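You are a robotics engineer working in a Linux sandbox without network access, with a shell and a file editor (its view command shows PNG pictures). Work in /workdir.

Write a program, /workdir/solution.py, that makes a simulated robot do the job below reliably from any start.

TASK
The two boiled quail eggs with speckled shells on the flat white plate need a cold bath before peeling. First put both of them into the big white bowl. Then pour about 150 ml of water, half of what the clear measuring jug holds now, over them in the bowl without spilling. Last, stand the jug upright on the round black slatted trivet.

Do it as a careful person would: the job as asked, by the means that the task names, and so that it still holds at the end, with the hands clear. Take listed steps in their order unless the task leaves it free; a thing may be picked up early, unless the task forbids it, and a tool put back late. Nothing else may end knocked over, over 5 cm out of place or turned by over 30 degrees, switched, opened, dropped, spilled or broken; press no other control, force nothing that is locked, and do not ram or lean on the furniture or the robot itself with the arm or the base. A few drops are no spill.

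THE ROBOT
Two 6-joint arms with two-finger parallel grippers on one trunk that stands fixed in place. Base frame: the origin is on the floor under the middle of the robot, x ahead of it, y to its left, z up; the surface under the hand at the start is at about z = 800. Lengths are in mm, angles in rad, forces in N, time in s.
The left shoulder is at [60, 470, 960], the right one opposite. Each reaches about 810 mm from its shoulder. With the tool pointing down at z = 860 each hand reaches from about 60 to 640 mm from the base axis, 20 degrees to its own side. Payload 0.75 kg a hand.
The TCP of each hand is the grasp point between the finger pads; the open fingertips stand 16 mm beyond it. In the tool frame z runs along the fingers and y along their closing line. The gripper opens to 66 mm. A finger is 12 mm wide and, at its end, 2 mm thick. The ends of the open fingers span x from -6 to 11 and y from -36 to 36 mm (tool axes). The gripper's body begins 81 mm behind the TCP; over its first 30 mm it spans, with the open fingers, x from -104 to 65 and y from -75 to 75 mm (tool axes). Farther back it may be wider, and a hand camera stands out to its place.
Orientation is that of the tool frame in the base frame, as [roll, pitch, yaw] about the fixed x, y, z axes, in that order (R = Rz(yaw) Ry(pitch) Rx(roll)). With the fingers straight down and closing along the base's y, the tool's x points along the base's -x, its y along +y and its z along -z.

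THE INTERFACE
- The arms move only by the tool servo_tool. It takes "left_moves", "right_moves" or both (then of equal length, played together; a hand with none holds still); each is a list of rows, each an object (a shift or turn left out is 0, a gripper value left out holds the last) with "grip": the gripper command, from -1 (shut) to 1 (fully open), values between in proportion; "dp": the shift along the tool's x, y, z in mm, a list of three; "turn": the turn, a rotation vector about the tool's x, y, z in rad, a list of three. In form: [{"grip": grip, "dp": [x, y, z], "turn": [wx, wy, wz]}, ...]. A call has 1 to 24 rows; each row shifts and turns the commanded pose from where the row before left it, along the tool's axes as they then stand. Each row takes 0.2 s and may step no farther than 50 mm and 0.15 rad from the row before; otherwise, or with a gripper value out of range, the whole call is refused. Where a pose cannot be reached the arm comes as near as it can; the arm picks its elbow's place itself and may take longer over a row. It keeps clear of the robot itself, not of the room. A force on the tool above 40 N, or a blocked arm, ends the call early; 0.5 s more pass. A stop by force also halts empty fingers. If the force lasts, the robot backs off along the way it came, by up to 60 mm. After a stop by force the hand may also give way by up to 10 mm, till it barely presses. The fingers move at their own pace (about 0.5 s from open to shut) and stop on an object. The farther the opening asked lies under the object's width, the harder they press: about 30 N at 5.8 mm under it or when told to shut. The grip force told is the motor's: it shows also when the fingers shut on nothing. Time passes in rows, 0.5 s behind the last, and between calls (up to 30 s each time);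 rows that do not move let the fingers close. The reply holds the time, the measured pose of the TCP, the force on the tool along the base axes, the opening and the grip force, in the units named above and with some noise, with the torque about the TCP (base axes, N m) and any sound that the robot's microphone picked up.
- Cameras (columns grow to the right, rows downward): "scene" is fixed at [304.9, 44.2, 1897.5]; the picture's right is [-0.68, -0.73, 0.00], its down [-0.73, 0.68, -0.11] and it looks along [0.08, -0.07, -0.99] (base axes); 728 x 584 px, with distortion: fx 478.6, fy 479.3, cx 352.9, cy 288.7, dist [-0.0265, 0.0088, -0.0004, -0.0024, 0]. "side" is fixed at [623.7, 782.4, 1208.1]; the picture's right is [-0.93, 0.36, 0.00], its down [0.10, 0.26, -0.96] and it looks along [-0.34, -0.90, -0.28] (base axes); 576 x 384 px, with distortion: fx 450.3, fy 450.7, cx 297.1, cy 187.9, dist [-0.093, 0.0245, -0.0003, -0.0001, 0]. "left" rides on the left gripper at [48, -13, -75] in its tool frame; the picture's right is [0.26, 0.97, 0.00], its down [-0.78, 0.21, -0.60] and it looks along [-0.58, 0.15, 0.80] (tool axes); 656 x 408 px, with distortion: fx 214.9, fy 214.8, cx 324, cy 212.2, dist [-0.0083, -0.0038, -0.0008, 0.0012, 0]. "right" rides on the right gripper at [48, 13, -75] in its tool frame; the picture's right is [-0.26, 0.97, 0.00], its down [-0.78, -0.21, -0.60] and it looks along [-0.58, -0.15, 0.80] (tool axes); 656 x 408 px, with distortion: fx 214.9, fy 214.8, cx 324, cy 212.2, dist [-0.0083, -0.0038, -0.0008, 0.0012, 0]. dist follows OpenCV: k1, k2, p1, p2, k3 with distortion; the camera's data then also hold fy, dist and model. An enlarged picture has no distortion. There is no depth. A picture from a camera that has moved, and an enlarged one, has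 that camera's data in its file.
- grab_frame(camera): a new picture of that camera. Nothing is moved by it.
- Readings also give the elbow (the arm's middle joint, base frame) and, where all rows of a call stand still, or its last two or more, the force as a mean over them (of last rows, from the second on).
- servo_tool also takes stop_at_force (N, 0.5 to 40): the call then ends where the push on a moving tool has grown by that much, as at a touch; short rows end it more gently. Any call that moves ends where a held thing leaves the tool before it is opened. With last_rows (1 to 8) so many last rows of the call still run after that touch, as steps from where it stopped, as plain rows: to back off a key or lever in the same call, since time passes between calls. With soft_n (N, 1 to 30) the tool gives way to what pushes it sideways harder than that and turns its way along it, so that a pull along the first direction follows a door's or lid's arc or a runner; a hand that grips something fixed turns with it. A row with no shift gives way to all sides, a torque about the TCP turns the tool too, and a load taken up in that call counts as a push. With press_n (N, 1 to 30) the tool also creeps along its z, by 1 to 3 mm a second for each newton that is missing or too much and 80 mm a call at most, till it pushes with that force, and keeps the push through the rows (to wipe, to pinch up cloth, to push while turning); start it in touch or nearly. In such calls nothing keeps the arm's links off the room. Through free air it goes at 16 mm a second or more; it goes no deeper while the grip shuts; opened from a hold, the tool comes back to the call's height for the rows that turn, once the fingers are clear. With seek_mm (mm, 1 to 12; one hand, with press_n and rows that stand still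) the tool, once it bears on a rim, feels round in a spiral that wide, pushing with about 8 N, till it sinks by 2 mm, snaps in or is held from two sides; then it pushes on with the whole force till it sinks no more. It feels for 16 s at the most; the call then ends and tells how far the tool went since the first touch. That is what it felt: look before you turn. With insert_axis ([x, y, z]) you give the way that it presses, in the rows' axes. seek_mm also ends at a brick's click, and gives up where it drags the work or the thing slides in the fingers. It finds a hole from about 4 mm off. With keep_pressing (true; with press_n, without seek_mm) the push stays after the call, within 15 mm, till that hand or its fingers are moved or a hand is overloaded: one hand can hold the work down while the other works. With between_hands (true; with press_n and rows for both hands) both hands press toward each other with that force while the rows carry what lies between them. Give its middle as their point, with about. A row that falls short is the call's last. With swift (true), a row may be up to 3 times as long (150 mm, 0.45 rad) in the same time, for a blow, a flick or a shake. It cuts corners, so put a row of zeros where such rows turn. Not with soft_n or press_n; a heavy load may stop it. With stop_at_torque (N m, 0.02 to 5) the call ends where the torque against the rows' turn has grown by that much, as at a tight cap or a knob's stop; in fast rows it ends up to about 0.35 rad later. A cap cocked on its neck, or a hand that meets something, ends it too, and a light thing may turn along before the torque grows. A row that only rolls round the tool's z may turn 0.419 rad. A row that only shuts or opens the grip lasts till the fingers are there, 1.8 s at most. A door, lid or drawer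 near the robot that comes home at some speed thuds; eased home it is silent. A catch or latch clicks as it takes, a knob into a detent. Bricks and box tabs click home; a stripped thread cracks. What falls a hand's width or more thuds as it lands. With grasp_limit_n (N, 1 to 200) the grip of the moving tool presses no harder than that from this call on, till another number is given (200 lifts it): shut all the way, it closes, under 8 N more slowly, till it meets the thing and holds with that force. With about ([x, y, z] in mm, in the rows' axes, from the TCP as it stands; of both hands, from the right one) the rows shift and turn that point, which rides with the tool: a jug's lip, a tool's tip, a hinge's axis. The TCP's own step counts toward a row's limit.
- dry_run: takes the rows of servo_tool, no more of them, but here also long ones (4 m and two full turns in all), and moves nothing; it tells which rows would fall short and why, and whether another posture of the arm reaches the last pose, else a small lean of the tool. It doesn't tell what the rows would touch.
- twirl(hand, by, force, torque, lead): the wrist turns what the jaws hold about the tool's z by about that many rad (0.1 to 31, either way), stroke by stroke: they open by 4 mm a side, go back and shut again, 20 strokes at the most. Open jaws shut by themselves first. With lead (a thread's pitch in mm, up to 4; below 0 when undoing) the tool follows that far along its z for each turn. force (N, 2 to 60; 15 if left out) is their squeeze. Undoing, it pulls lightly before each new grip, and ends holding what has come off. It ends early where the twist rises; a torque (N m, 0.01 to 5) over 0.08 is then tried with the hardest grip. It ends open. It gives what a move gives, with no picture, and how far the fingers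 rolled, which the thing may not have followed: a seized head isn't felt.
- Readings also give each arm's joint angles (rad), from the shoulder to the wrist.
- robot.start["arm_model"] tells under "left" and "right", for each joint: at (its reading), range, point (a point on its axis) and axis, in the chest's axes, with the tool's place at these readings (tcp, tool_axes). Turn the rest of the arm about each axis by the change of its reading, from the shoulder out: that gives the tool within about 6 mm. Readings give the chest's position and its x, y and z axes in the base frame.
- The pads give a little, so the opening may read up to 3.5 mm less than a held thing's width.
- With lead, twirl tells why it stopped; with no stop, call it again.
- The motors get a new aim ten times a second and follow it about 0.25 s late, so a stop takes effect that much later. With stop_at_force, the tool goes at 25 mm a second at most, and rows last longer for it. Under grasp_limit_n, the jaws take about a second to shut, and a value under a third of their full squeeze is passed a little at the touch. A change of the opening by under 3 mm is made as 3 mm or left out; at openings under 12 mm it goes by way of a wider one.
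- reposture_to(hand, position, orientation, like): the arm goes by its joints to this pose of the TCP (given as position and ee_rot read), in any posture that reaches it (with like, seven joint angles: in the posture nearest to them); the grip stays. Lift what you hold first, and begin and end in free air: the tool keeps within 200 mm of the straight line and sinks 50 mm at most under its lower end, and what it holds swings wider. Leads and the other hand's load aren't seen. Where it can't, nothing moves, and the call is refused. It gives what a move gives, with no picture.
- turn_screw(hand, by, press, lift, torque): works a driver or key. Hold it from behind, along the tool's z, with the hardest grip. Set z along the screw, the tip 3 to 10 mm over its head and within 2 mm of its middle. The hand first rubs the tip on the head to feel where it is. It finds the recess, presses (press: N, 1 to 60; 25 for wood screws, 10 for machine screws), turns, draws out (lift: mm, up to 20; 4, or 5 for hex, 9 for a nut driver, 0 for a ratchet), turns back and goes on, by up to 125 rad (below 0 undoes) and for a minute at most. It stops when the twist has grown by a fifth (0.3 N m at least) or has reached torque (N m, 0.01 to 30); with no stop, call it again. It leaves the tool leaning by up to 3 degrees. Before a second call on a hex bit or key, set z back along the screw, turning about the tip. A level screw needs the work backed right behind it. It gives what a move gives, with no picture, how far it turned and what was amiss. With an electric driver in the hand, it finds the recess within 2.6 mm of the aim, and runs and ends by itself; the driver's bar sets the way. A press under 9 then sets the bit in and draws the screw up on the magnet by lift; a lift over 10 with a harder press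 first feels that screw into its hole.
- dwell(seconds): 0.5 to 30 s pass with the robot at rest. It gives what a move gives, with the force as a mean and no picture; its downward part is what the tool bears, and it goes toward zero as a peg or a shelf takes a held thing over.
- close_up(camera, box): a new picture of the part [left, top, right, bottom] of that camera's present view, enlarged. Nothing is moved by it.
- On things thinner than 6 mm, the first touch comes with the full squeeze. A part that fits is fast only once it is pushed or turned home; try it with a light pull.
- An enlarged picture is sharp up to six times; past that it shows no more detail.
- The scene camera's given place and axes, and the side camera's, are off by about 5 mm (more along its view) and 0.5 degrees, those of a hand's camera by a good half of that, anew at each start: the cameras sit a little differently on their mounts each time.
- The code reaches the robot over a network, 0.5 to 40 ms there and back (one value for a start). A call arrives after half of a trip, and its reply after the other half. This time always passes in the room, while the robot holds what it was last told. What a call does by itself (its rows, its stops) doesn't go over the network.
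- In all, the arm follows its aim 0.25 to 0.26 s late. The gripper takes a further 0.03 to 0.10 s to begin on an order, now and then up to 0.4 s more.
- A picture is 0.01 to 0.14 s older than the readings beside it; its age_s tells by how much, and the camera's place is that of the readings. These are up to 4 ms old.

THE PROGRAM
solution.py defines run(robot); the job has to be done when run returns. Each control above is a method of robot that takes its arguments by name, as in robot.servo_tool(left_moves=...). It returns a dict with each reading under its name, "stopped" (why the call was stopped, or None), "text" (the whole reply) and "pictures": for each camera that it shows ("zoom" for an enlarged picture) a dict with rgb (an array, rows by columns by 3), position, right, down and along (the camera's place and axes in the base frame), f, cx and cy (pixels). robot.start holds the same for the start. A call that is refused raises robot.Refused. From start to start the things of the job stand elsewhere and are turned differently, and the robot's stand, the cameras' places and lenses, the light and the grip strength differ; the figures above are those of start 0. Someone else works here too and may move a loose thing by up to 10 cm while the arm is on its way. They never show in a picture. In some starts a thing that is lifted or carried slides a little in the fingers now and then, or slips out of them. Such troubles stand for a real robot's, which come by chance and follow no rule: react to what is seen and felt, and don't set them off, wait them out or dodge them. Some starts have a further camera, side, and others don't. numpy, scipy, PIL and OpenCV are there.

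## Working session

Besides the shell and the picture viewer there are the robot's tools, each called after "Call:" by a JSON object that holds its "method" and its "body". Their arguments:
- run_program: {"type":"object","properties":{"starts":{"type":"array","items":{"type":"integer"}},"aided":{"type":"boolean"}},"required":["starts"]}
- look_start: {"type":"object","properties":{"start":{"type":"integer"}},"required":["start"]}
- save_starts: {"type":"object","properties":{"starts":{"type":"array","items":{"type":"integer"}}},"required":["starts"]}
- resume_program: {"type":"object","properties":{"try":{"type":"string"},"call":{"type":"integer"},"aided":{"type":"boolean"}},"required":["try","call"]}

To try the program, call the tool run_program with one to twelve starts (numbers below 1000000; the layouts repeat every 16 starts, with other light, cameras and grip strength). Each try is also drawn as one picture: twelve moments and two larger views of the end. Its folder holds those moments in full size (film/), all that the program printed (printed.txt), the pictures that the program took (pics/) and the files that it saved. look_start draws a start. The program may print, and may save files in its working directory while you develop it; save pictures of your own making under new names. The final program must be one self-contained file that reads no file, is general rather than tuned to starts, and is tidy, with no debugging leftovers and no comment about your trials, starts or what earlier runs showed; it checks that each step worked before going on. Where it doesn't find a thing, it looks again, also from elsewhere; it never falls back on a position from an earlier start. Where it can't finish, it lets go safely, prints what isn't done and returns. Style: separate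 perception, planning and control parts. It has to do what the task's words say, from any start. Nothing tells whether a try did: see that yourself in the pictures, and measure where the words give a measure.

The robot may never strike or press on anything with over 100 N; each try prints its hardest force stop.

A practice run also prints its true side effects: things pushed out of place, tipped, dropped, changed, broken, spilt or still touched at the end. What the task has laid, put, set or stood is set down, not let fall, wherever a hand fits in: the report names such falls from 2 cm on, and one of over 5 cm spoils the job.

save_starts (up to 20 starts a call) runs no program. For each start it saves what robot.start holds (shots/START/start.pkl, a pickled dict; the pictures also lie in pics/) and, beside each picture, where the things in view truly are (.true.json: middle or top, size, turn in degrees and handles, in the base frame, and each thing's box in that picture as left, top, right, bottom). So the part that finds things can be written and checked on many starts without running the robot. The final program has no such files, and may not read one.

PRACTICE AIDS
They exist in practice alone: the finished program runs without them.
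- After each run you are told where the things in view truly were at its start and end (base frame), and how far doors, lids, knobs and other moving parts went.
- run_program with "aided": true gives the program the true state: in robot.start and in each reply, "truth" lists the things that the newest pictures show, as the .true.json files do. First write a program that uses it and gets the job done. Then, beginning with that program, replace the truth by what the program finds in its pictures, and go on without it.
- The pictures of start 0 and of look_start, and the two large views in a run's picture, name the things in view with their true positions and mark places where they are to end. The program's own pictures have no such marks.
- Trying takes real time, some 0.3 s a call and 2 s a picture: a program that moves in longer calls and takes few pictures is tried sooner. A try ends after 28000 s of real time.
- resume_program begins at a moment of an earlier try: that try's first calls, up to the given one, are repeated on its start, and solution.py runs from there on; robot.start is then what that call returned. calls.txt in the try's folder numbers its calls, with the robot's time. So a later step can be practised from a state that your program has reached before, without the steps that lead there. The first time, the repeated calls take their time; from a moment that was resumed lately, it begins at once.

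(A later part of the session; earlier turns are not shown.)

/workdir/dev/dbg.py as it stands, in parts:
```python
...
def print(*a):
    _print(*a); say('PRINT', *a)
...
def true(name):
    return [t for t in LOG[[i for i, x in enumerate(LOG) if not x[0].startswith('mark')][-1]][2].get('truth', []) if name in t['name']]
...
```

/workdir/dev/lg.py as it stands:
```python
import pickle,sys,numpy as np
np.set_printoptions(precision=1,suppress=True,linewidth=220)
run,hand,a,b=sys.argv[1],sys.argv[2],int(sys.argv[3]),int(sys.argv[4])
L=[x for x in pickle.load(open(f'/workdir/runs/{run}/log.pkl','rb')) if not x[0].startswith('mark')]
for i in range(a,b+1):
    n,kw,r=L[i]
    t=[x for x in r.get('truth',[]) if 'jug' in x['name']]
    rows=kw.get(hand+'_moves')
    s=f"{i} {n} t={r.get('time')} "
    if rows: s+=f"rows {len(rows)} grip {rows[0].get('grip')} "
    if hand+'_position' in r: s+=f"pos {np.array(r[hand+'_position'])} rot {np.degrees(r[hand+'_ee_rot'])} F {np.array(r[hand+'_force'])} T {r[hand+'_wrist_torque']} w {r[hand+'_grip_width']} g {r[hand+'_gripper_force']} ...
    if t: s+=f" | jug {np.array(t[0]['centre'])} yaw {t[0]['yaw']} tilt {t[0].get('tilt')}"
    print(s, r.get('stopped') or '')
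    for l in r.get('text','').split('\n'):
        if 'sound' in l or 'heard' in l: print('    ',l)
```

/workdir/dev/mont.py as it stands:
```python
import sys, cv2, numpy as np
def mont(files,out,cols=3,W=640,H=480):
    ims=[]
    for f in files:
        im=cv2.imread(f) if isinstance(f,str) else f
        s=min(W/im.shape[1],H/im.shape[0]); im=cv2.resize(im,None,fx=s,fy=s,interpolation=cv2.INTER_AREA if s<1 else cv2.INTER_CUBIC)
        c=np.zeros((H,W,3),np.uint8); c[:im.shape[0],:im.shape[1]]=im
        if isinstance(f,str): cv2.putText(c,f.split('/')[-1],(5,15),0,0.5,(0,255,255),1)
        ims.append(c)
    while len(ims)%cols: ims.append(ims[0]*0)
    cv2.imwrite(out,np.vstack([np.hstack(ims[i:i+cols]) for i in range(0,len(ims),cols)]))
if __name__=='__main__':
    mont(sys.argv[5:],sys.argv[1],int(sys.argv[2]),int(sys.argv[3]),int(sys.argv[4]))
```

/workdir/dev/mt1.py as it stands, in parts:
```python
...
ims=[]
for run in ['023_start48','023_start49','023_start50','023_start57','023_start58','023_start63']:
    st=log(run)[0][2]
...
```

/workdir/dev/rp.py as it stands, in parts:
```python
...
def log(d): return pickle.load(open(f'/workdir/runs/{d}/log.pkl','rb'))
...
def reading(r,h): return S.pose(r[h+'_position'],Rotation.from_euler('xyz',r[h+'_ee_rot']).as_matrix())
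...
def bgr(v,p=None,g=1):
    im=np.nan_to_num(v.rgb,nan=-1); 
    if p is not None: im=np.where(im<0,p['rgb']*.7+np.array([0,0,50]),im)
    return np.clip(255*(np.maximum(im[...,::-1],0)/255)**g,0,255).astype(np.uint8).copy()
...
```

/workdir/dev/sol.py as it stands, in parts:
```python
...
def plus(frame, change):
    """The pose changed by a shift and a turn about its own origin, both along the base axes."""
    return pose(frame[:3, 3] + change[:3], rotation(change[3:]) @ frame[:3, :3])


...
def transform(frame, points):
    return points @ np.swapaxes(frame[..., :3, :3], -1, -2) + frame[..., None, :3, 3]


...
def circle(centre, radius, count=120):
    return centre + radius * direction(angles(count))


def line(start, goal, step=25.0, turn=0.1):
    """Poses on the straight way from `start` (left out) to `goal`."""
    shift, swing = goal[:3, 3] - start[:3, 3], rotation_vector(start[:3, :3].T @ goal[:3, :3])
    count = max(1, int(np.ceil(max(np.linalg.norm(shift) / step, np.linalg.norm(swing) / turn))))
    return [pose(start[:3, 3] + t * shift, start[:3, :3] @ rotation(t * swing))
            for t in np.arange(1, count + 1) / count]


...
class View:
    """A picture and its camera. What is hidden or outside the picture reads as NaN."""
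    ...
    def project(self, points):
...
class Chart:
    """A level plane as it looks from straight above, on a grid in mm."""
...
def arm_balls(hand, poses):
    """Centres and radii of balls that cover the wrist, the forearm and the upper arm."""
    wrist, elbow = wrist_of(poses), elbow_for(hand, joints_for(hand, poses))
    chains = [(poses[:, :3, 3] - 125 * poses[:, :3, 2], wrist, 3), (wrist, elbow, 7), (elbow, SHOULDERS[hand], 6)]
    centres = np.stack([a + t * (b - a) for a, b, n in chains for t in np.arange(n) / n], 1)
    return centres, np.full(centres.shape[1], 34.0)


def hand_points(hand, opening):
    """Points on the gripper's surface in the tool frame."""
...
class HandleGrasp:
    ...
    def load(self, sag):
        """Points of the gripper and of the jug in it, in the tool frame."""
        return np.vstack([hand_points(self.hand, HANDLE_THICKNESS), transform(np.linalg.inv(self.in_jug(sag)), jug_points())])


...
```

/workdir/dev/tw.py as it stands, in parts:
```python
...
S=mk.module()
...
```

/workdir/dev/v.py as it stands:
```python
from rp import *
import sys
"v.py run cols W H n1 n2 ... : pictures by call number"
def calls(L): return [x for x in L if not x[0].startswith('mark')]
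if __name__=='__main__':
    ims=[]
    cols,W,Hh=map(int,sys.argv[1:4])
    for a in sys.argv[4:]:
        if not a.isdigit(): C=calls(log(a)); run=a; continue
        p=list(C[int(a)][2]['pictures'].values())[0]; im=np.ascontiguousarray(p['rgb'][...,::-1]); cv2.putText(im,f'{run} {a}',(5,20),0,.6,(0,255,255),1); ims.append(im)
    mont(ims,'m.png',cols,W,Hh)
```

```bash
cd /workdir/dev; python lg.py 023_start56 right 108 120 | cut -c1-260; python - <<'E'
from rp import *
L=[x for x in log('023_start56') if not x[0].startswith('mark')]
print(L[116][2]['text'][:1500])
for i in (112,114,115,116): 
    r=L[i][2]; print(i,r['right_joint angles'],r['right_elbow'],r['right_force'],r['right_wrist_torque'])
E
python j4.py 023_start56; ls /workdir/runs/023_start56/film | head -20
```

```text
108 servo_tool t=152.0 rows 11 grip None pos [ 388.4 -509.9  968.8] rot [178.8 -62.5  72. ] F [ 2.5 -2.8  6.7] T [0.19, 0.06, 0.3] w 28.2 g 0.1 | jug [ 337. -433.  872.] yaw -20.0 tilt 0 
109 grab_frame t=None  | jug [ 337. -433.  872.] yaw -20.0 tilt 0 
110 servo_tool t=155.4 rows 2 grip None pos [ 384.2 -500.8  958.7] rot [-177.8  -59.6   71.6] F [-7.1  2.8 -0.1] T [0.29, -0.01, 0.2] w 28.2 g 0.0 | jug [ 337. -433.  872.] yaw -20.0 tilt 0 
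111 servo_tool t=156.5 rows 3 grip None pos [ 387.9 -502.4  917.3] rot [-179.4  -57.6   73.3] F [ 2.4 -3.6  5.3] T [0.19, 0.11, 0.22] w 28.2 g 0.2 | jug [ 337. -433.  872.] yaw -20.0 tilt 0 
112 servo_tool t=157.3 rows 1 grip None pos [ 385.5 -500.5  911.6] rot [-178.7  -58.1   72.6] F [ 3.  -2.4  6.3] T [0.24, 0.11, 0.26] w 28.2 g 0.0 | jug [ 337. -433.  872.] yaw -20.0 tilt 0 
113 grab_frame t=None  | jug [ 337. -433.  872.] yaw -20.0 tilt 0 
114 servo_tool t=158.9 rows 3 grip None pos [ 391.4 -486.9  901.4] rot [-178.8  -58.1   72.4] F [ 2.8 -3.9  6.7] T [0.26, 0.09, 0.25] w 28.2 g 0.2 | jug [ 337. -433.  872.] yaw -20.0 tilt 0 
115 servo_tool t=160.0 rows 3 grip None pos [ 398.  -474.6  893.6] rot [-178.6  -58.5   71.3] F [  0.4 -13.   15.6] T [-2.41, 0.82, -0.57] w 28.2 g 0.1 | jug [ 337. -433.  872.] yaw -20.0 tilt 0 
116 servo_tool t=161.4 rows 4 grip None pos [ 402.1 -474.5  892.1] rot [-178.7  -57.7   69.6] F [-5.6  4.8  1.3] T [-0.57, 0.05, -0.35] w 28.2 g 0.1 | jug [ 337. -433.  872.] yaw -19.0 tilt 0 stopped in row 4 (right hand): the force on the tool passed its limi
117 servo_tool t=162.2 rows 1 grip -0.1515151515151515 pos [ 402.  -474.6  892.2] rot [-178.8  -57.7   69.7] F [-5.8  4.7  2.3] T [-0.34, -0.02, -0.36] w 28.2 g 0.1 | jug [ 337. -433.  872.] yaw -19.0 tilt 0 
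118 servo_tool t=163.3 rows 3 grip None pos [ 389.9 -486.2  898.8] rot [-176.8  -58.6   69.7] F [-1.3  2.9 -9.6] T [-0.27, -0.12, -0.26] w 28.2 g 0.1 | jug [ 337. -433.  872.] yaw -19.0 tilt 0 
119 servo_tool t=164.4 rows 3 grip None pos [ 382.8 -502.   910.8] rot [-177.   -59.4   70.8] F [-1.6  3.8 -8.5] T [-0.27, -0.05, -0.3] w 28.2 g 0.2 | jug [ 337. -433.  872.] yaw -19.0 tilt 0 
120 servo_tool t=165.4 rows 2 grip None pos [ 384.1 -503.3  959.7] rot [-178.9  -59.1   72.5] F [-1.7  2.4 -9.2] T [-0.2, -0.15, -0.26] w 28.2 g 0.1 | jug [ 337. -433.  872.] yaw -19.0 tilt 0 
time: 161.4
left_position: [32.8, 181.9, 1129.2]
left_ee_rot: [3.128, 0.002, 1.48]
left_force: [-0.3, -0.8, 1.4]
left_wrist_torque: [0.34, -0.04, 0.01]
left_grip_width: 38.1
left_gripper_force: 0.2
left_joint angles: [1.674, -0.209, 0.0, 1.567, -0.014, 1.782, 0.009]
left_elbow: [60.0, 473.9, 1266.1]
right_position: [402.1, -474.5, 892.1]
right_ee_rot: [-3.119, -1.007, 1.215]
right_force: [-5.6, 4.8, 1.3]
right_wrist_torque: [-0.57, 0.05, -0.35]
right_grip_width: 28.2
right_gripper_force: 0.1
right_joint angles: [-0.52, 0.284, 0.0, 2.173, 1.065, 1.253, 0.726]
right_elbow: [182.9, -540.0, 1231.2]
right joints allow a turn about the tool's z of: [2.269, -3.665]
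chest position: [-0.1, 0.2, 960.0]
chest axes: [[1.0, 0.0002, 0.0], [-0.0002, 1.0, 0.0], [0.0, 0.0, 1.0]]
stops so far: 1, the hardest at 50 N
stopped in row 4 (right hand): the force on the tool passed its limit at 50 N (the readings are from after the stop); the commanded pose is now the measured one
112 [-0.607, 0.257, 0.0, 2.128, 0.96, 1.375, 0.738] [170.0, -546.1, 1235.1] [3.0, -2.4, 6.3] [0.24, 0.11, 0.26]
114 [-0.564, 0.276, 0.0, 2.147, 0.998, 1.328, 0.723] [176.9, -544.0, 1233.0] [2.8, -3.9, 6.7] [0.26, 0.09, 0.25]
115 [-0.525, 0.291, 0.0, 2.164, 1.045, 1.286, 0.712] [184.0, -542.0, 1229.9] [0.4, -13.0, 15.6] [-2.41, 0.82, -0.57]
116 [-0.52, 0.284, 0.0, 2.173, 1.065, 1.253, 0.726] [182.9, -540.0, 1231.2] [-5.6, 4.8, 1.3] [-0.57, 0.05, -0.35]
023_start56 True [ 1.6 -9.5  6.4] [ 3.4 -1.9 -3.5] 44.5 view 0.48 all 0.67 handle 0.35 [80  3  2  4 14  3  0  0  4  0  0]
023_start56 True [ 3.6 -8.9  7.6] [ 2.5 -1.7 -3.5] 40.4 view 0.72 all 0.74 handle 0.54 [132  13   0  10  21   1   0   0   0   0   7]
023_start56 True [-10.1   6.8  -9. ] [ 2.3  2.8 -1.4] 44.0 view 0.70 all 0.48 handle 0.47 [69 12  3  5  8  0  0  0  0  1 16]
023_start56 True [-14.7   5.5  -7.8] [ 2.7  2.6 -1.3] 43.6 view 0.54 all 0.56 handle 0.42 [ 0  2  0 10 18  2 13  1 22 22 13]
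00_0s.png
01_17s.png
02_34s.png
03_52s.png
04_77s.png
05_102s.png
06_121s.png
07_144s.png
08_173s.png
09_224s.png
10_272s.png
11_311s.png
```

View /workdir/dev/m.png

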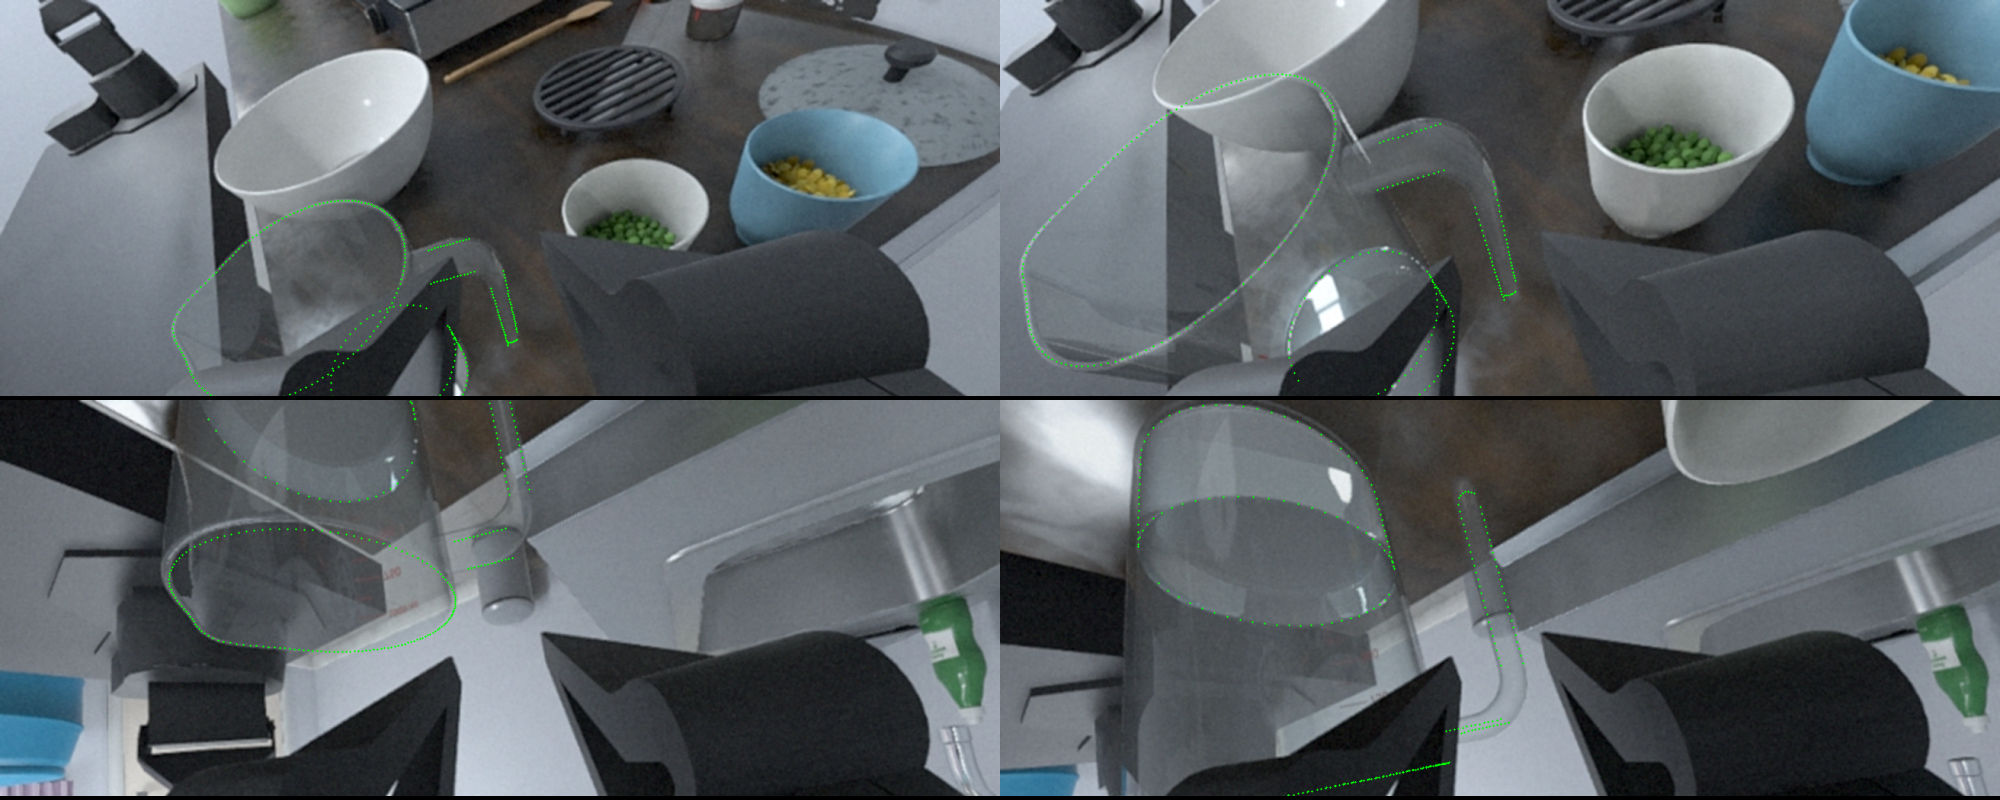

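```bash
cd /workdir/dev; python - <<'E'
from rp import *
L=[x for x in log('023_start56') if not x[0].startswith('mark')]
st=L[0][2]; print(st['pictures'].keys())
r=L[115][2]; T=S.plus(reading(r,'right'),np.r_[3.6,-8.9,7.6,np.radians([2.5,-1.7,-3.5])])
ims=[]
for cam in ('scene','side'):
    if cam not in st['pictures']: continue
    v=S.View(st['pictures'][cam]); k=2
    im=cv2.resize(bgr(v,g=.7),None,fx=k,fy=k,interpolation=cv2.INTER_CUBIC)
    for q in v.project(S.transform(T,S.hand_points('right',28))): cv2.circle(im,tuple((q*k).astype(int)),1,(0,0,255),-1)
    for q in v.project(S.arm_balls('right',T[None])[0][0]): cv2.circle(im,tuple((q*k).astype(int)),3,(0,255,0),-1)
    ims.append(im)
P=S.transform(T,S.hand_points('right',28)); print(P[P[:,2].argsort()[:8]])
mont(ims[:1],'m.png',1,1456,1168)
E
```

```text
dict_keys(['scene', 'right', 'left', 'side'])
[[ 332.98 -600.92  863.82]
 [ 353.52 -608.8   863.84]
 [ 374.05 -616.69  863.86]
 [ 324.22 -623.72  869.16]
 [ 344.76 -631.61  869.17]
 [ 365.29 -639.49  869.19]
 [ 333.7  -598.99  884.34]
 [ 354.24 -606.87  884.35]]
```

View /workdir/dev/m.png

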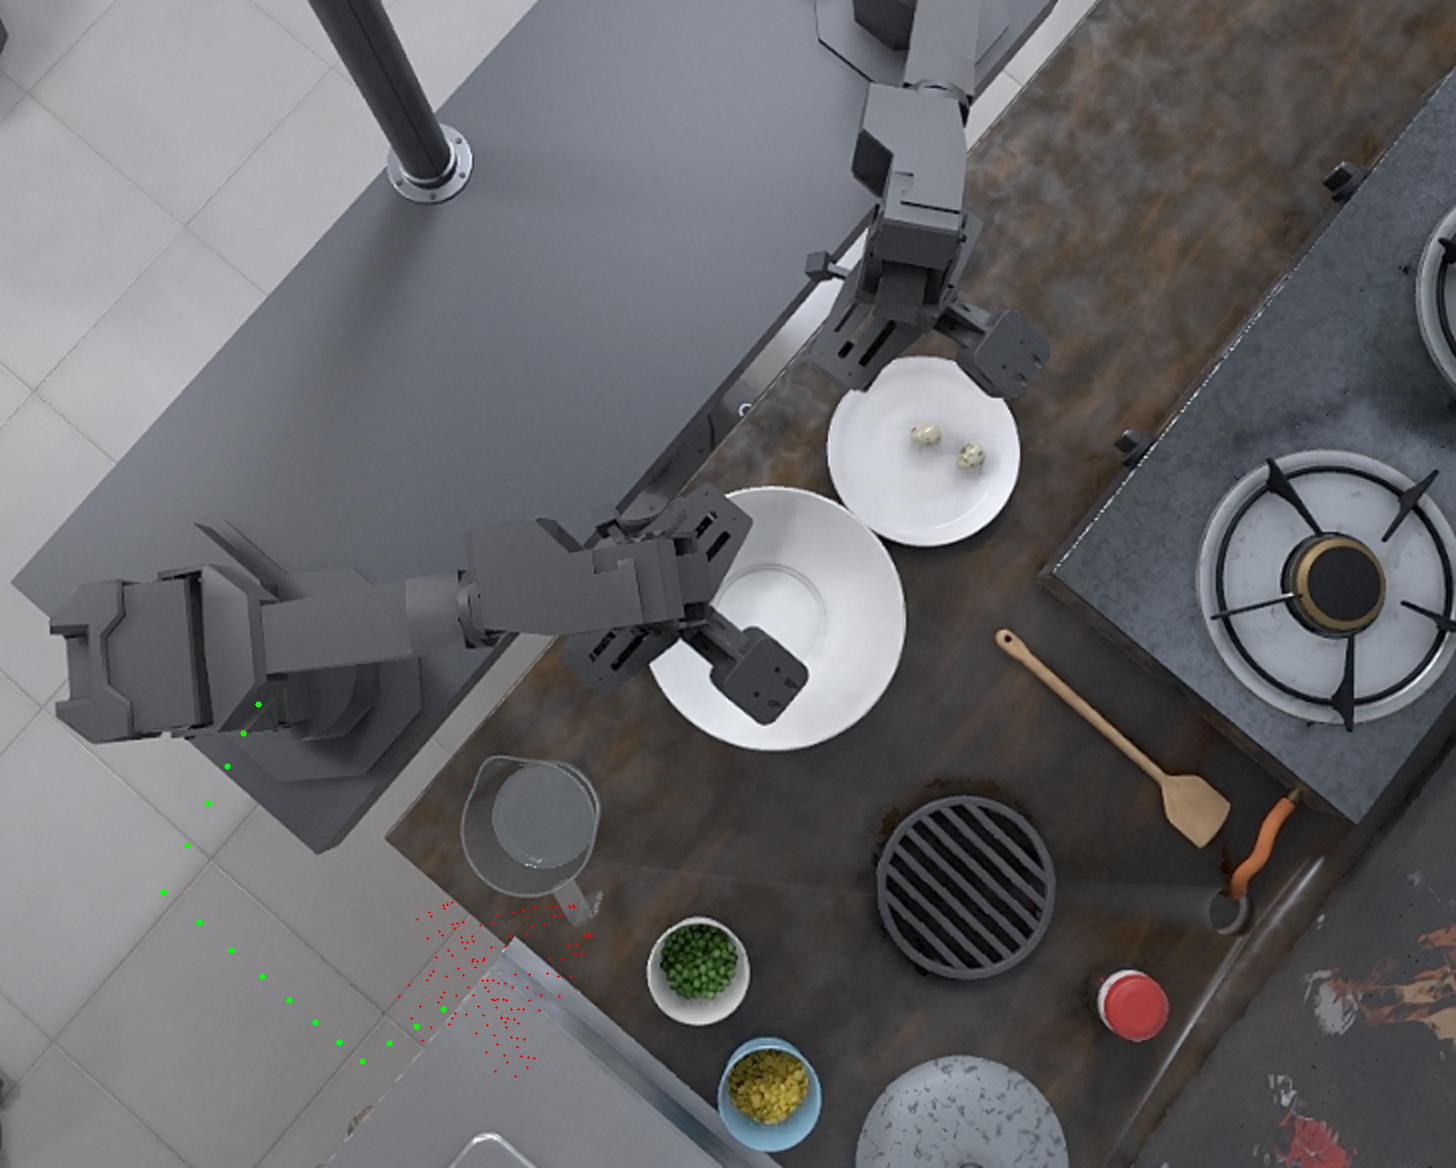

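```bash
cd /workdir; python - <<'E'
import json,glob,collections
seen={}
for f in sorted(glob.glob('shots/*/pics/*.true.json')+glob.glob('shots/*/*.true.json')):
    T=json.load(open(f)); T=T if isinstance(T,list) else T.get('things',T)
    b=[t for t in T if t['name']=='serving bowl']
    if not b: continue
    yb=b[0]['centre'][1]
    for t in T:
        if t['name'] not in('quail egg','measuring jug','trivet'):
            c=t.get('centre') or t.get('top')
            seen.setdefault(t['name'],set()).add((c[0],c[1]-yb,c[2],tuple(t.get('size',())),t.get('yaw')))
for k,v in seen.items(): print(k,sorted(v)[:3])
E
ls shots | head -40 | tr '\n' ' '
```

```text
serving bowl [(363.0, 0.0, 850.0, (250.0, 246.0, 100.0), 1.0), (370.0, 0.0, 850.0, (250.0, 246.0, 100.0), -178.0), (370.0, 0.0, 850.0, (250.0, 246.0, 100.0), -90.0)]
side plate [(380.0, 240.0, 810.0, (200.0, 197.0, 20.0), -90.0), (380.0, 250.0, 810.0, (200.0, 197.0, 20.0), -90.0), (380.0, 256.0, 810.0, (200.0, 197.0, 20.0), -90.0)]
cup of peas [(530.0, -300.0, 838.0, (96.0, 94.0, 75.0), -90.0), (530.0, -284.0, 838.0, (96.0, 94.0, 75.0), -90.0), (530.0, -266.0, 838.0, (96.0, 94.0, 75.0), -90.0)]
right burner knob [(539.0, 372.0, 851.0, (), None), (539.0, 382.0, 851.0, (), None), (539.0, 406.0, 851.0, (), None)]
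left burner knob [(539.0, 740.0, 851.0, (), None), (590.0, 740.0, 851.0, (), None)]
skimmer [(735.0, 653.0, 1042.0, (357.0, 126.0, 155.0), -121.0)]
aluminium pot [(765.0, 740.0, 984.0, (250.0, 250.0, 112.0), -90.0)]
cup of sweetcorn [(655.0, -345.0, 838.0, (96.0, 94.0, 75.0), -90.0)]
gas stove [(736.0, 550.0, 855.0, (712.0, 372.0, 110.0), -90.0)]
pan support [(765.0, 727.0, 910.0, (254.0, 267.0, 35.0), -90.0), (772.0, 362.0, 910.0, (254.0, 267.0, 35.0), -54.0)]
burner cap [(765.0, 372.0, 908.0, (86.0, 86.0, 12.0), -90.0)]
0 1 10 11 12 13 14 15 2 3 4 5 6 7 8 9 
```

```bash
cd /workdir/dev; python - <<'E'
from rp import *
ims=[]
for run in ('023_start56','023_start57','023_start49','023_start53','023_start58','023_start63'):
    st=log(run)[0][2]; v=S.View(st['pictures']['scene'])
    yb=[t for t in st['truth'] if t['name']=='serving bowl'][0]['centre'][1]
    print(run,yb,v.eye)
    c=S.Chart(v,v.rgb.mean(2),np.array([450,yb-430,855.]),(220,170),0.7)
    im=np.nan_to_num(c.image)[::-1,::-1]; im=cv2.cvtColor((255*(im/255)**.7).astype(np.uint8),cv2.COLOR_GRAY2BGR)
    for y in range(-600,-260,50):
        j=int((-260-y)/0.7); cv2.line(im,(j,0),(j,12),(0,255,255)); cv2.putText(im,str(y),(j-15,25),0,.4,(0,255,255))
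    for x in range(250,670,50):
        i=int((670-x)/0.7); cv2.line(im,(0,i),(12,i),(0,255,255)); cv2.putText(im,str(x),(14,i+4),0,.4,(0,255,255))
    ims.append(im)
mont(ims,'m.png',3,487,630)
E
```

```text
023_start56 -140.0 [ 357.  -229.9 1929.4]
023_start57 60.0 [ 638.4 -237.8 1807.8]
023_start49 160.0 [ 642.2  114.1 1914.3]
023_start53 110.0 [ 674.3  157.3 1877.8]
023_start58 -140.0 [ 661.  -208.1 1950.6]
023_start63 10.0 [ 621.5 -246.9 1827.7]
```

View /workdir/dev/m.png

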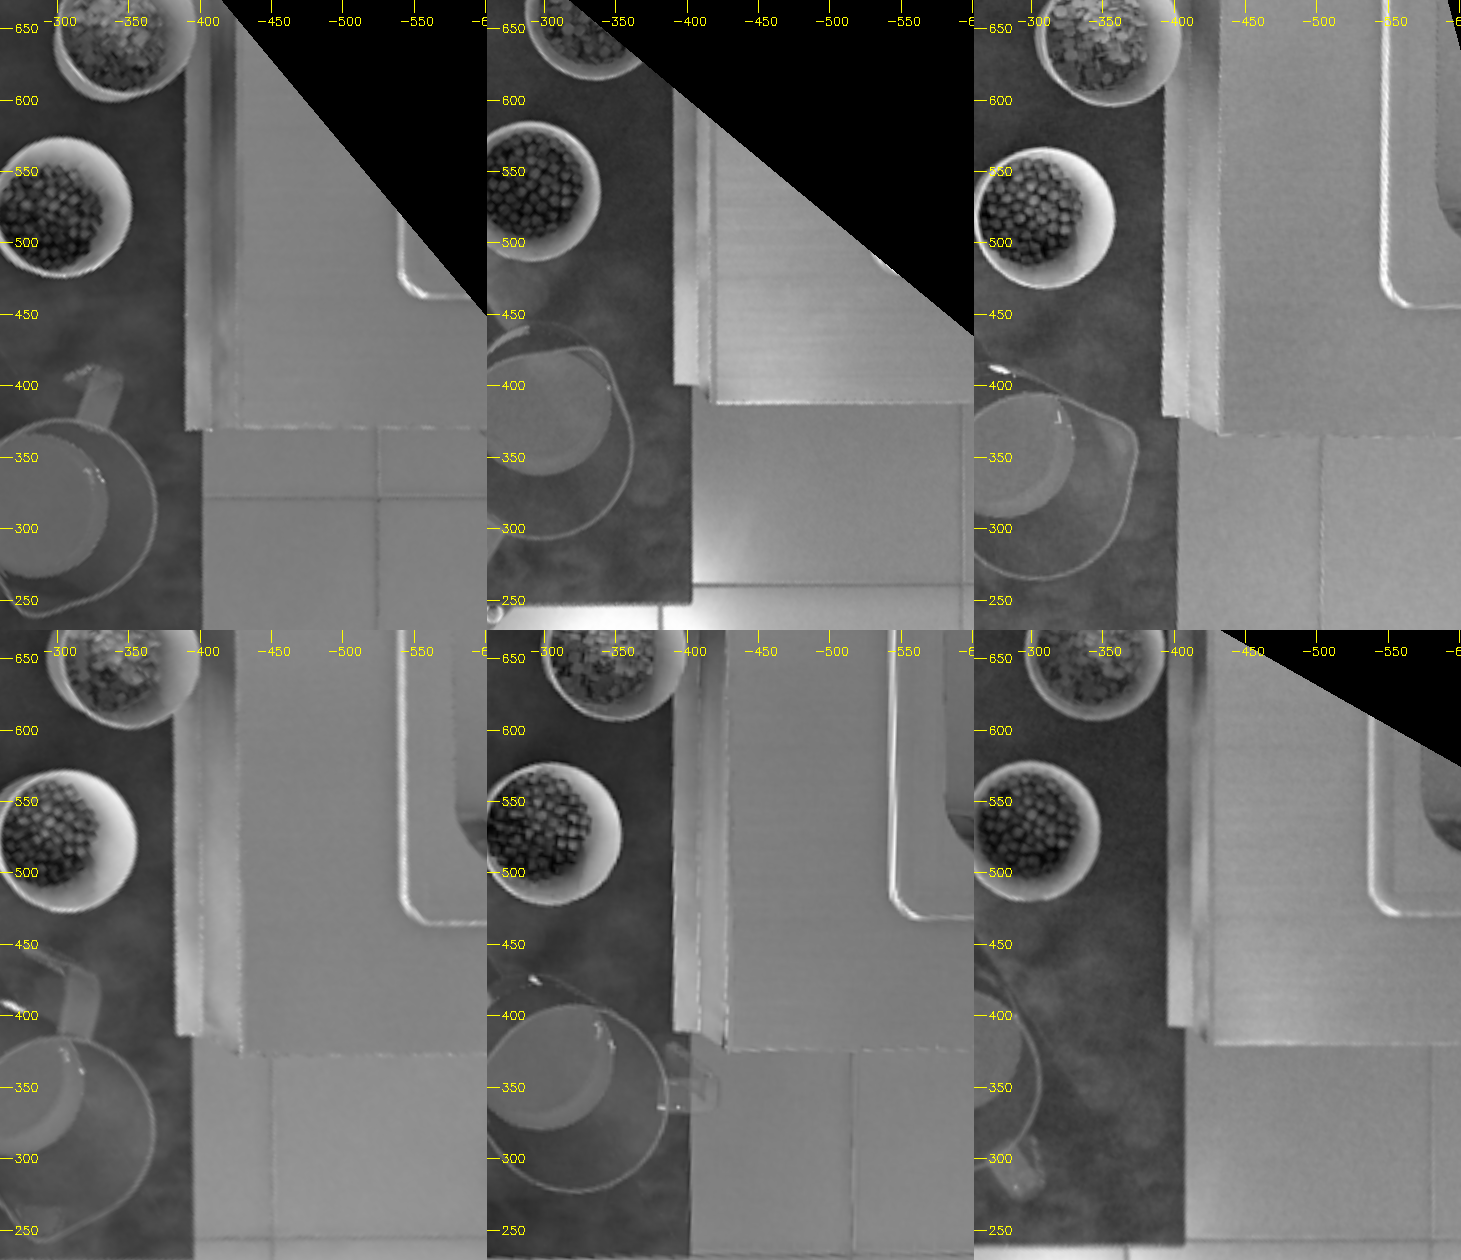

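```bash
cd /workdir/dev; cat t4.py; echo ----; cat t14.py; echo ----; cat t18.py; echo ---; sed -n 1,200p fake.py
```

```text
from tw import *
import time,sys
for i in map(int,sys.argv[1:]):
    w,eye=world(i); t=time.time(); c,l=S.JugPlanner(w,eye,S.SHOULDER_STRENGTH).plan(True)
    print(i,show(c,l,w),round(time.time()-t,1),flush=True)
    if l is not None and l.rest[2,3]<810:
        print('     moved',(l.rest[:3,3]-w.jug[:3,3]).round()); w.jug=l.rest; t=time.time(); c,l=S.JugPlanner(w,eye,S.SHOULDER_STRENGTH).plan(l.heading is None); print('     then',show(c,l,w),round(time.time()-t,1))
----
"egg plans after a random move of the bowl or the plate"
from tw import *
import copy,sys,time
rng=np.random.default_rng(int(sys.argv[1]))
def free(w,name,p):
    R={'bowl':124,'plate':100,'trivet':90}
    if p[0]<min(w.bowl[0],w.plate[0])-155+R[name]*.8: return False
    oth=[(getattr(w,k),r) for k,r in R.items() if k!=name]+[(w.jug[:3,3],75)]+[(c,48) for c in w.cups]
    return all(S.span(p,q)>R[name]+r+5 for q,r in oth)
def eggs(w):
    out=[]
    for _ in range(6):
        if all(w.in_bowl(e) for e in w.eggs): return True,out
        m=S.plan_egg(w)
        if m is None: return False,out
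        low=m.relay if m.relay is not None else S.egg_place_options(w,m.hand)[0][1]
        m.egg.centre=S.transform(low,S.EGG_IN_TOOL)[0]; m.egg.yaw=S.bearing(low[:3,0]); out.append(m.hand[0]+(('C' if low[2,3]<825 else 'R') if m.relay is not None else ''))
    return all(w.in_bowl(e) for e in w.eggs),out
bad=n=0
for i in range(16):
    for name in ('bowl','plate'):
      for k in range(int(sys.argv[2])):
        w,eye=world(i)
        a=rng.uniform(-3,3); w.eggs=[S.Egg(S.at_height(w.plate,819)+rng.uniform(30,56)*S.direction(b),rng.uniform(-3,3)) for b in (a,a+rng.uniform(1.8,4.4))]
        for _ in range(200):
            d=rng.uniform(50,100)*S.direction(rng.uniform(-np.pi,np.pi))
            if free(w,name,getattr(w,name)+d): break
        else: continue
        setattr(w,name,getattr(w,name)+d)
        if name=='plate':
            for e in w.eggs: e.centre=e.centre+d
        ok,out=eggs(w); n+=1; bad+=not ok
        if not ok or any(len(o)>1 for o in out): print(i,name,d[:2].round(),'bowl',w.bowl[:2].round(),'plate',w.plate[:2].round(),ok,out,flush=True)
print(bad,'of',n)
----
"jug plans after a random move of the bowl, the jug or the trivet"
from tw import *
import copy,sys,time
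rng=np.random.default_rng(int(sys.argv[1]))
R={'bowl':124,'plate':100,'trivet':90,'jug':60}
def at(w,k): return w.jug[:3,3] if k=='jug' else getattr(w,k)
def free(w,name,p):
    if p[0]<w.bowl[0]-155+R[name]*.9: return False
    oth=[(at(w,k),r) for k,r in R.items() if k!=name]+[(c,48) for c in w.cups]
    if name=='jug' and not all(S.span(p-85*w.jug[:3,0],q)>r+20 for q,r in oth): return False
    if name!='jug': oth.append((w.jug[:3,3]-85*w.jug[:3,0],20))
    return all(S.span(p,q)>R[name]+r+10 for q,r in oth)
bad=n=0
for i in map(int,sys.argv[2:]):
    for name in ('bowl','jug','trivet'):
        w,eye=world(i)
        for _ in range(200):
            d=rng.uniform(50,100)*S.direction(rng.uniform(-np.pi,np.pi))
            if free(w,name,at(w,name)+d): break
        else: continue
        setattr(w,name,S.shifted(w.jug,d) if name=='jug' else at(w,name)+d)
        full=True; out=[]; t=time.time()
        for _ in range(3):
            c,l=S.JugPlanner(w,eye,S.SHOULDER_STRENGTH).plan(full)
            if l is None: out.append('NONE'); break
            out.append(f'{l.grasp.hand[0]}{c:.1f}'); full=full and l.heading is None; w.jug=l.rest
            if l.rest[2,3]>810: break
        print(i,name,d[:2].round(),out,round(time.time()-t),flush=True)
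---
"control-flow smoke test with an ideal robot and stubbed perception"
from tw import *
import sys,pickle,copy,time
import numpy as np
from scipy.spatial.transform import Rotation
class Fake:
    Refused=Exception
    def __init__(s,i,fault):
        s.w,_=world(i); s.start=pickle.load(open(f'../shots/{i}/start.pkl','rb')); s.fault=fault; s.n=0; s.water=0
        s.p={h:S.pose(s.start[h+'_position'],Rotation.from_euler('xyz',s.start[h+'_ee_rot']).as_matrix()) for h in S.SHOULDERS}
        s.cmd=dict(s.p); s.width={h:66. for h in s.p}; s.held={h:None for h in s.p}; s.count={}; s.pics=0
    def once(s,name,nth=1):
        if name not in s.fault: return False
        s.count[name]=s.count.get(name,0)+1
        if s.count[name]==nth or s.fault[name]=='always': print('   FAULT',name); return True
    def reply(s,stopped=None):
        r={'stopped':stopped,'text':''}
        for h in s.p: r[h+'_position']=s.p[h][:3,3]; r[h+'_ee_rot']=Rotation.from_matrix(s.p[h][:3,:3]).as_euler('xyz'); r[h+'_grip_width']=s.width[h]
        return r
    def dwell(s,seconds): s.n+=1; return s.reply()
    def grab_frame(s,camera): s.pics+=1; return s.start
    def close_up(s,camera,box): s.pics+=1; return {'pictures':{'zoom':s.start['pictures'][camera]}}
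    def servo_tool(s,grasp_limit_n=None,**kw):
        s.n+=1; (k,rows),=kw.items(); h=k[:-6]; assert 1<=len(rows)<=24; w=s.w
        for row in rows:
            if 'grip' in row:
                tcp=s.p[h][:3,3]
                if row['grip']==-1:
                    s.width[h]=0
                    for e in w.eggs:
                        if np.linalg.norm(e.centre-tcp)<15: s.held[h]=(e,np.linalg.inv(s.p[h])@S.pose(e.centre,S.rot('z',e.yaw))); s.width[h]=26
                    if np.linalg.norm(S.transform(w.jug,np.array([-94.6,0,88]))[0]-tcp)<12: s.held[h]=('jug',np.linalg.inv(s.p[h])@w.jug); s.width[h]=8.2 if s.once('shallow') else 9.6; s.fresh=True
                else:
                    if s.held[h]:
                        if s.held[h][0]=='jug':
                            z=818 if S.span(w.jug[:3,3],w.trivet)<60 else 800; print('   jug let go',w.jug[:3,3].round(),'gap',round(w.jug[2,3]-z)); w.jug=S.pose(S.at_height(w.jug[:3,3],z),S.rot('z',S.bearing(w.jug[:3,0])))
                        else: print('   egg let go',s.held[h][0].centre.round(),'from bowl',round(S.span(s.held[h][0].centre,w.bowl)))
                    s.held[h]=None; s.width[h]=(row['grip']+1)*33
                continue
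            assert np.linalg.norm(row['dp'])<=50 and np.linalg.norm(row['turn'])<=.15,row
            old=s.cmd[h]; s.cmd[h]=s.cmd[h]@S.pose(row['dp'],S.rotation(row['turn'])); s.p[h]=s.cmd[h]
            if s.held[h]:
                what,rel=s.held[h]
                if what=='jug':
                    if s.fresh and s.p[h][2,3]>old[2,3]+1:
                        s.fresh=False; j=s.p[h]@rel; pin=np.array([-94.6,0,88]); rel=rel@S.turned_about(pin,S.rot('y',S.SAG)); s.held[h]=(what,rel)
                    j=s.p[h]@rel; z=818 if S.span(j[:3,3],w.trivet)<60 else 800
                    if j[2,3]<z and j[2,2]>.9: s.p[h]=S.shifted(s.p[h],(z-j[2,3])*S.UP); j=s.p[h]@rel
                    w.jug=j; s.water=max(s.water,(np.arccos(min(j[2,2],1))-1.04)*1000)
                    stop=(880<j[2,3]<900 and s.once('lift'))or(.5<np.arccos(min(j[2,2],1))<.6 and s.once('pourstall'))
                    if stop: s.cmd[h]=s.p[h]; return s.reply('force')
                    if j[2,3]>920 and s.once('jugbowl',8): s.move_bowl()
                    if s.water>100 and s.once('trivet'): w.trivet=w.trivet+(-30,-60,0)
                    if 825<j[2,3]<835 and s.once('jugslip'): s.held[h]=None; s.width[h]=0; w.jug=S.pose(S.at_height(j[:3,3],800),S.rot('z',S.bearing(j[:3,0])))
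                else:
                    e=s.p[h]@rel; what.centre=e[:3,3]; what.yaw=S.bearing(e[:3,0])
                    if e[2,3]>930 and s.once('bowl',5): s.move_bowl()
                    if S.span(e[:3,3],w.bowl)<50 and e[2,3]<970 and s.once('latebowl'): s.move_bowl()
                    if e[2,3]>900 and s.once('eggslip'): s.held[h]=None; s.width[h]=0; what.centre=S.at_height(e[:3,3],819)
        return s.reply()
    def move_bowl(s):
        d=np.array([50,-40,0])
        for e in s.w.eggs:
            if s.w.in_bowl(e) and e.centre[2]<840: e.centre=e.centre+d
        s.w.bowl=s.w.bowl+d
def trial(i,fault):
    f=Fake(i,fault); w=f.w
    def fill_in(self,world,before,with_eggs):
        c=copy.deepcopy(w); world.bowl,world.plate,world.trivet,world.jug,world.cups=c.bowl,c.plate,c.trivet,c.jug,c.cups; f.pics+=5
        if with_eggs: world.eggs=c.eggs
        return not f.once('unseen')
    S.Camera.fill_in=fill_in
    S.sight_dish=lambda v,tcp,c,r: np.eye(4) if S.span(c,w.bowl if r>110 else w.plate)<5 and not (r>110 and f.once('nobowl')) else None
    S.find_eggs=lambda v,m,r:[copy.deepcopy(e) for e in w.eggs if S.span(e.centre,m)<r]
    S.sight_jug=lambda v,tcp,jug,level,a:(np.eye(4),44.5)
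    S.water_in_bowl=lambda v,b: max(f.water,0) if S.span(b,w.bowl)<6 else None
    S.find_rim=lambda v,g,r:(1,g)
    S.find_white_disc=lambda v,r,h,near=None: w.bowl.copy()
    S.fit_trivet=lambda v,g,r=40: w.trivet.copy()
    t=time.time(); print('==',i,fault); S.run(f); print('   calls',f.n,'pics',f.pics,'water',round(f.water),'held',[bool(x) for x in f.held.values()],round(time.time()-t),'s',flush=True)
for a in sys.argv[1:]:
    i,*fs=a.split(','); trial(int(i),{x.rstrip('!'):'always' if x.endswith('!') else 1 for x in fs})
```

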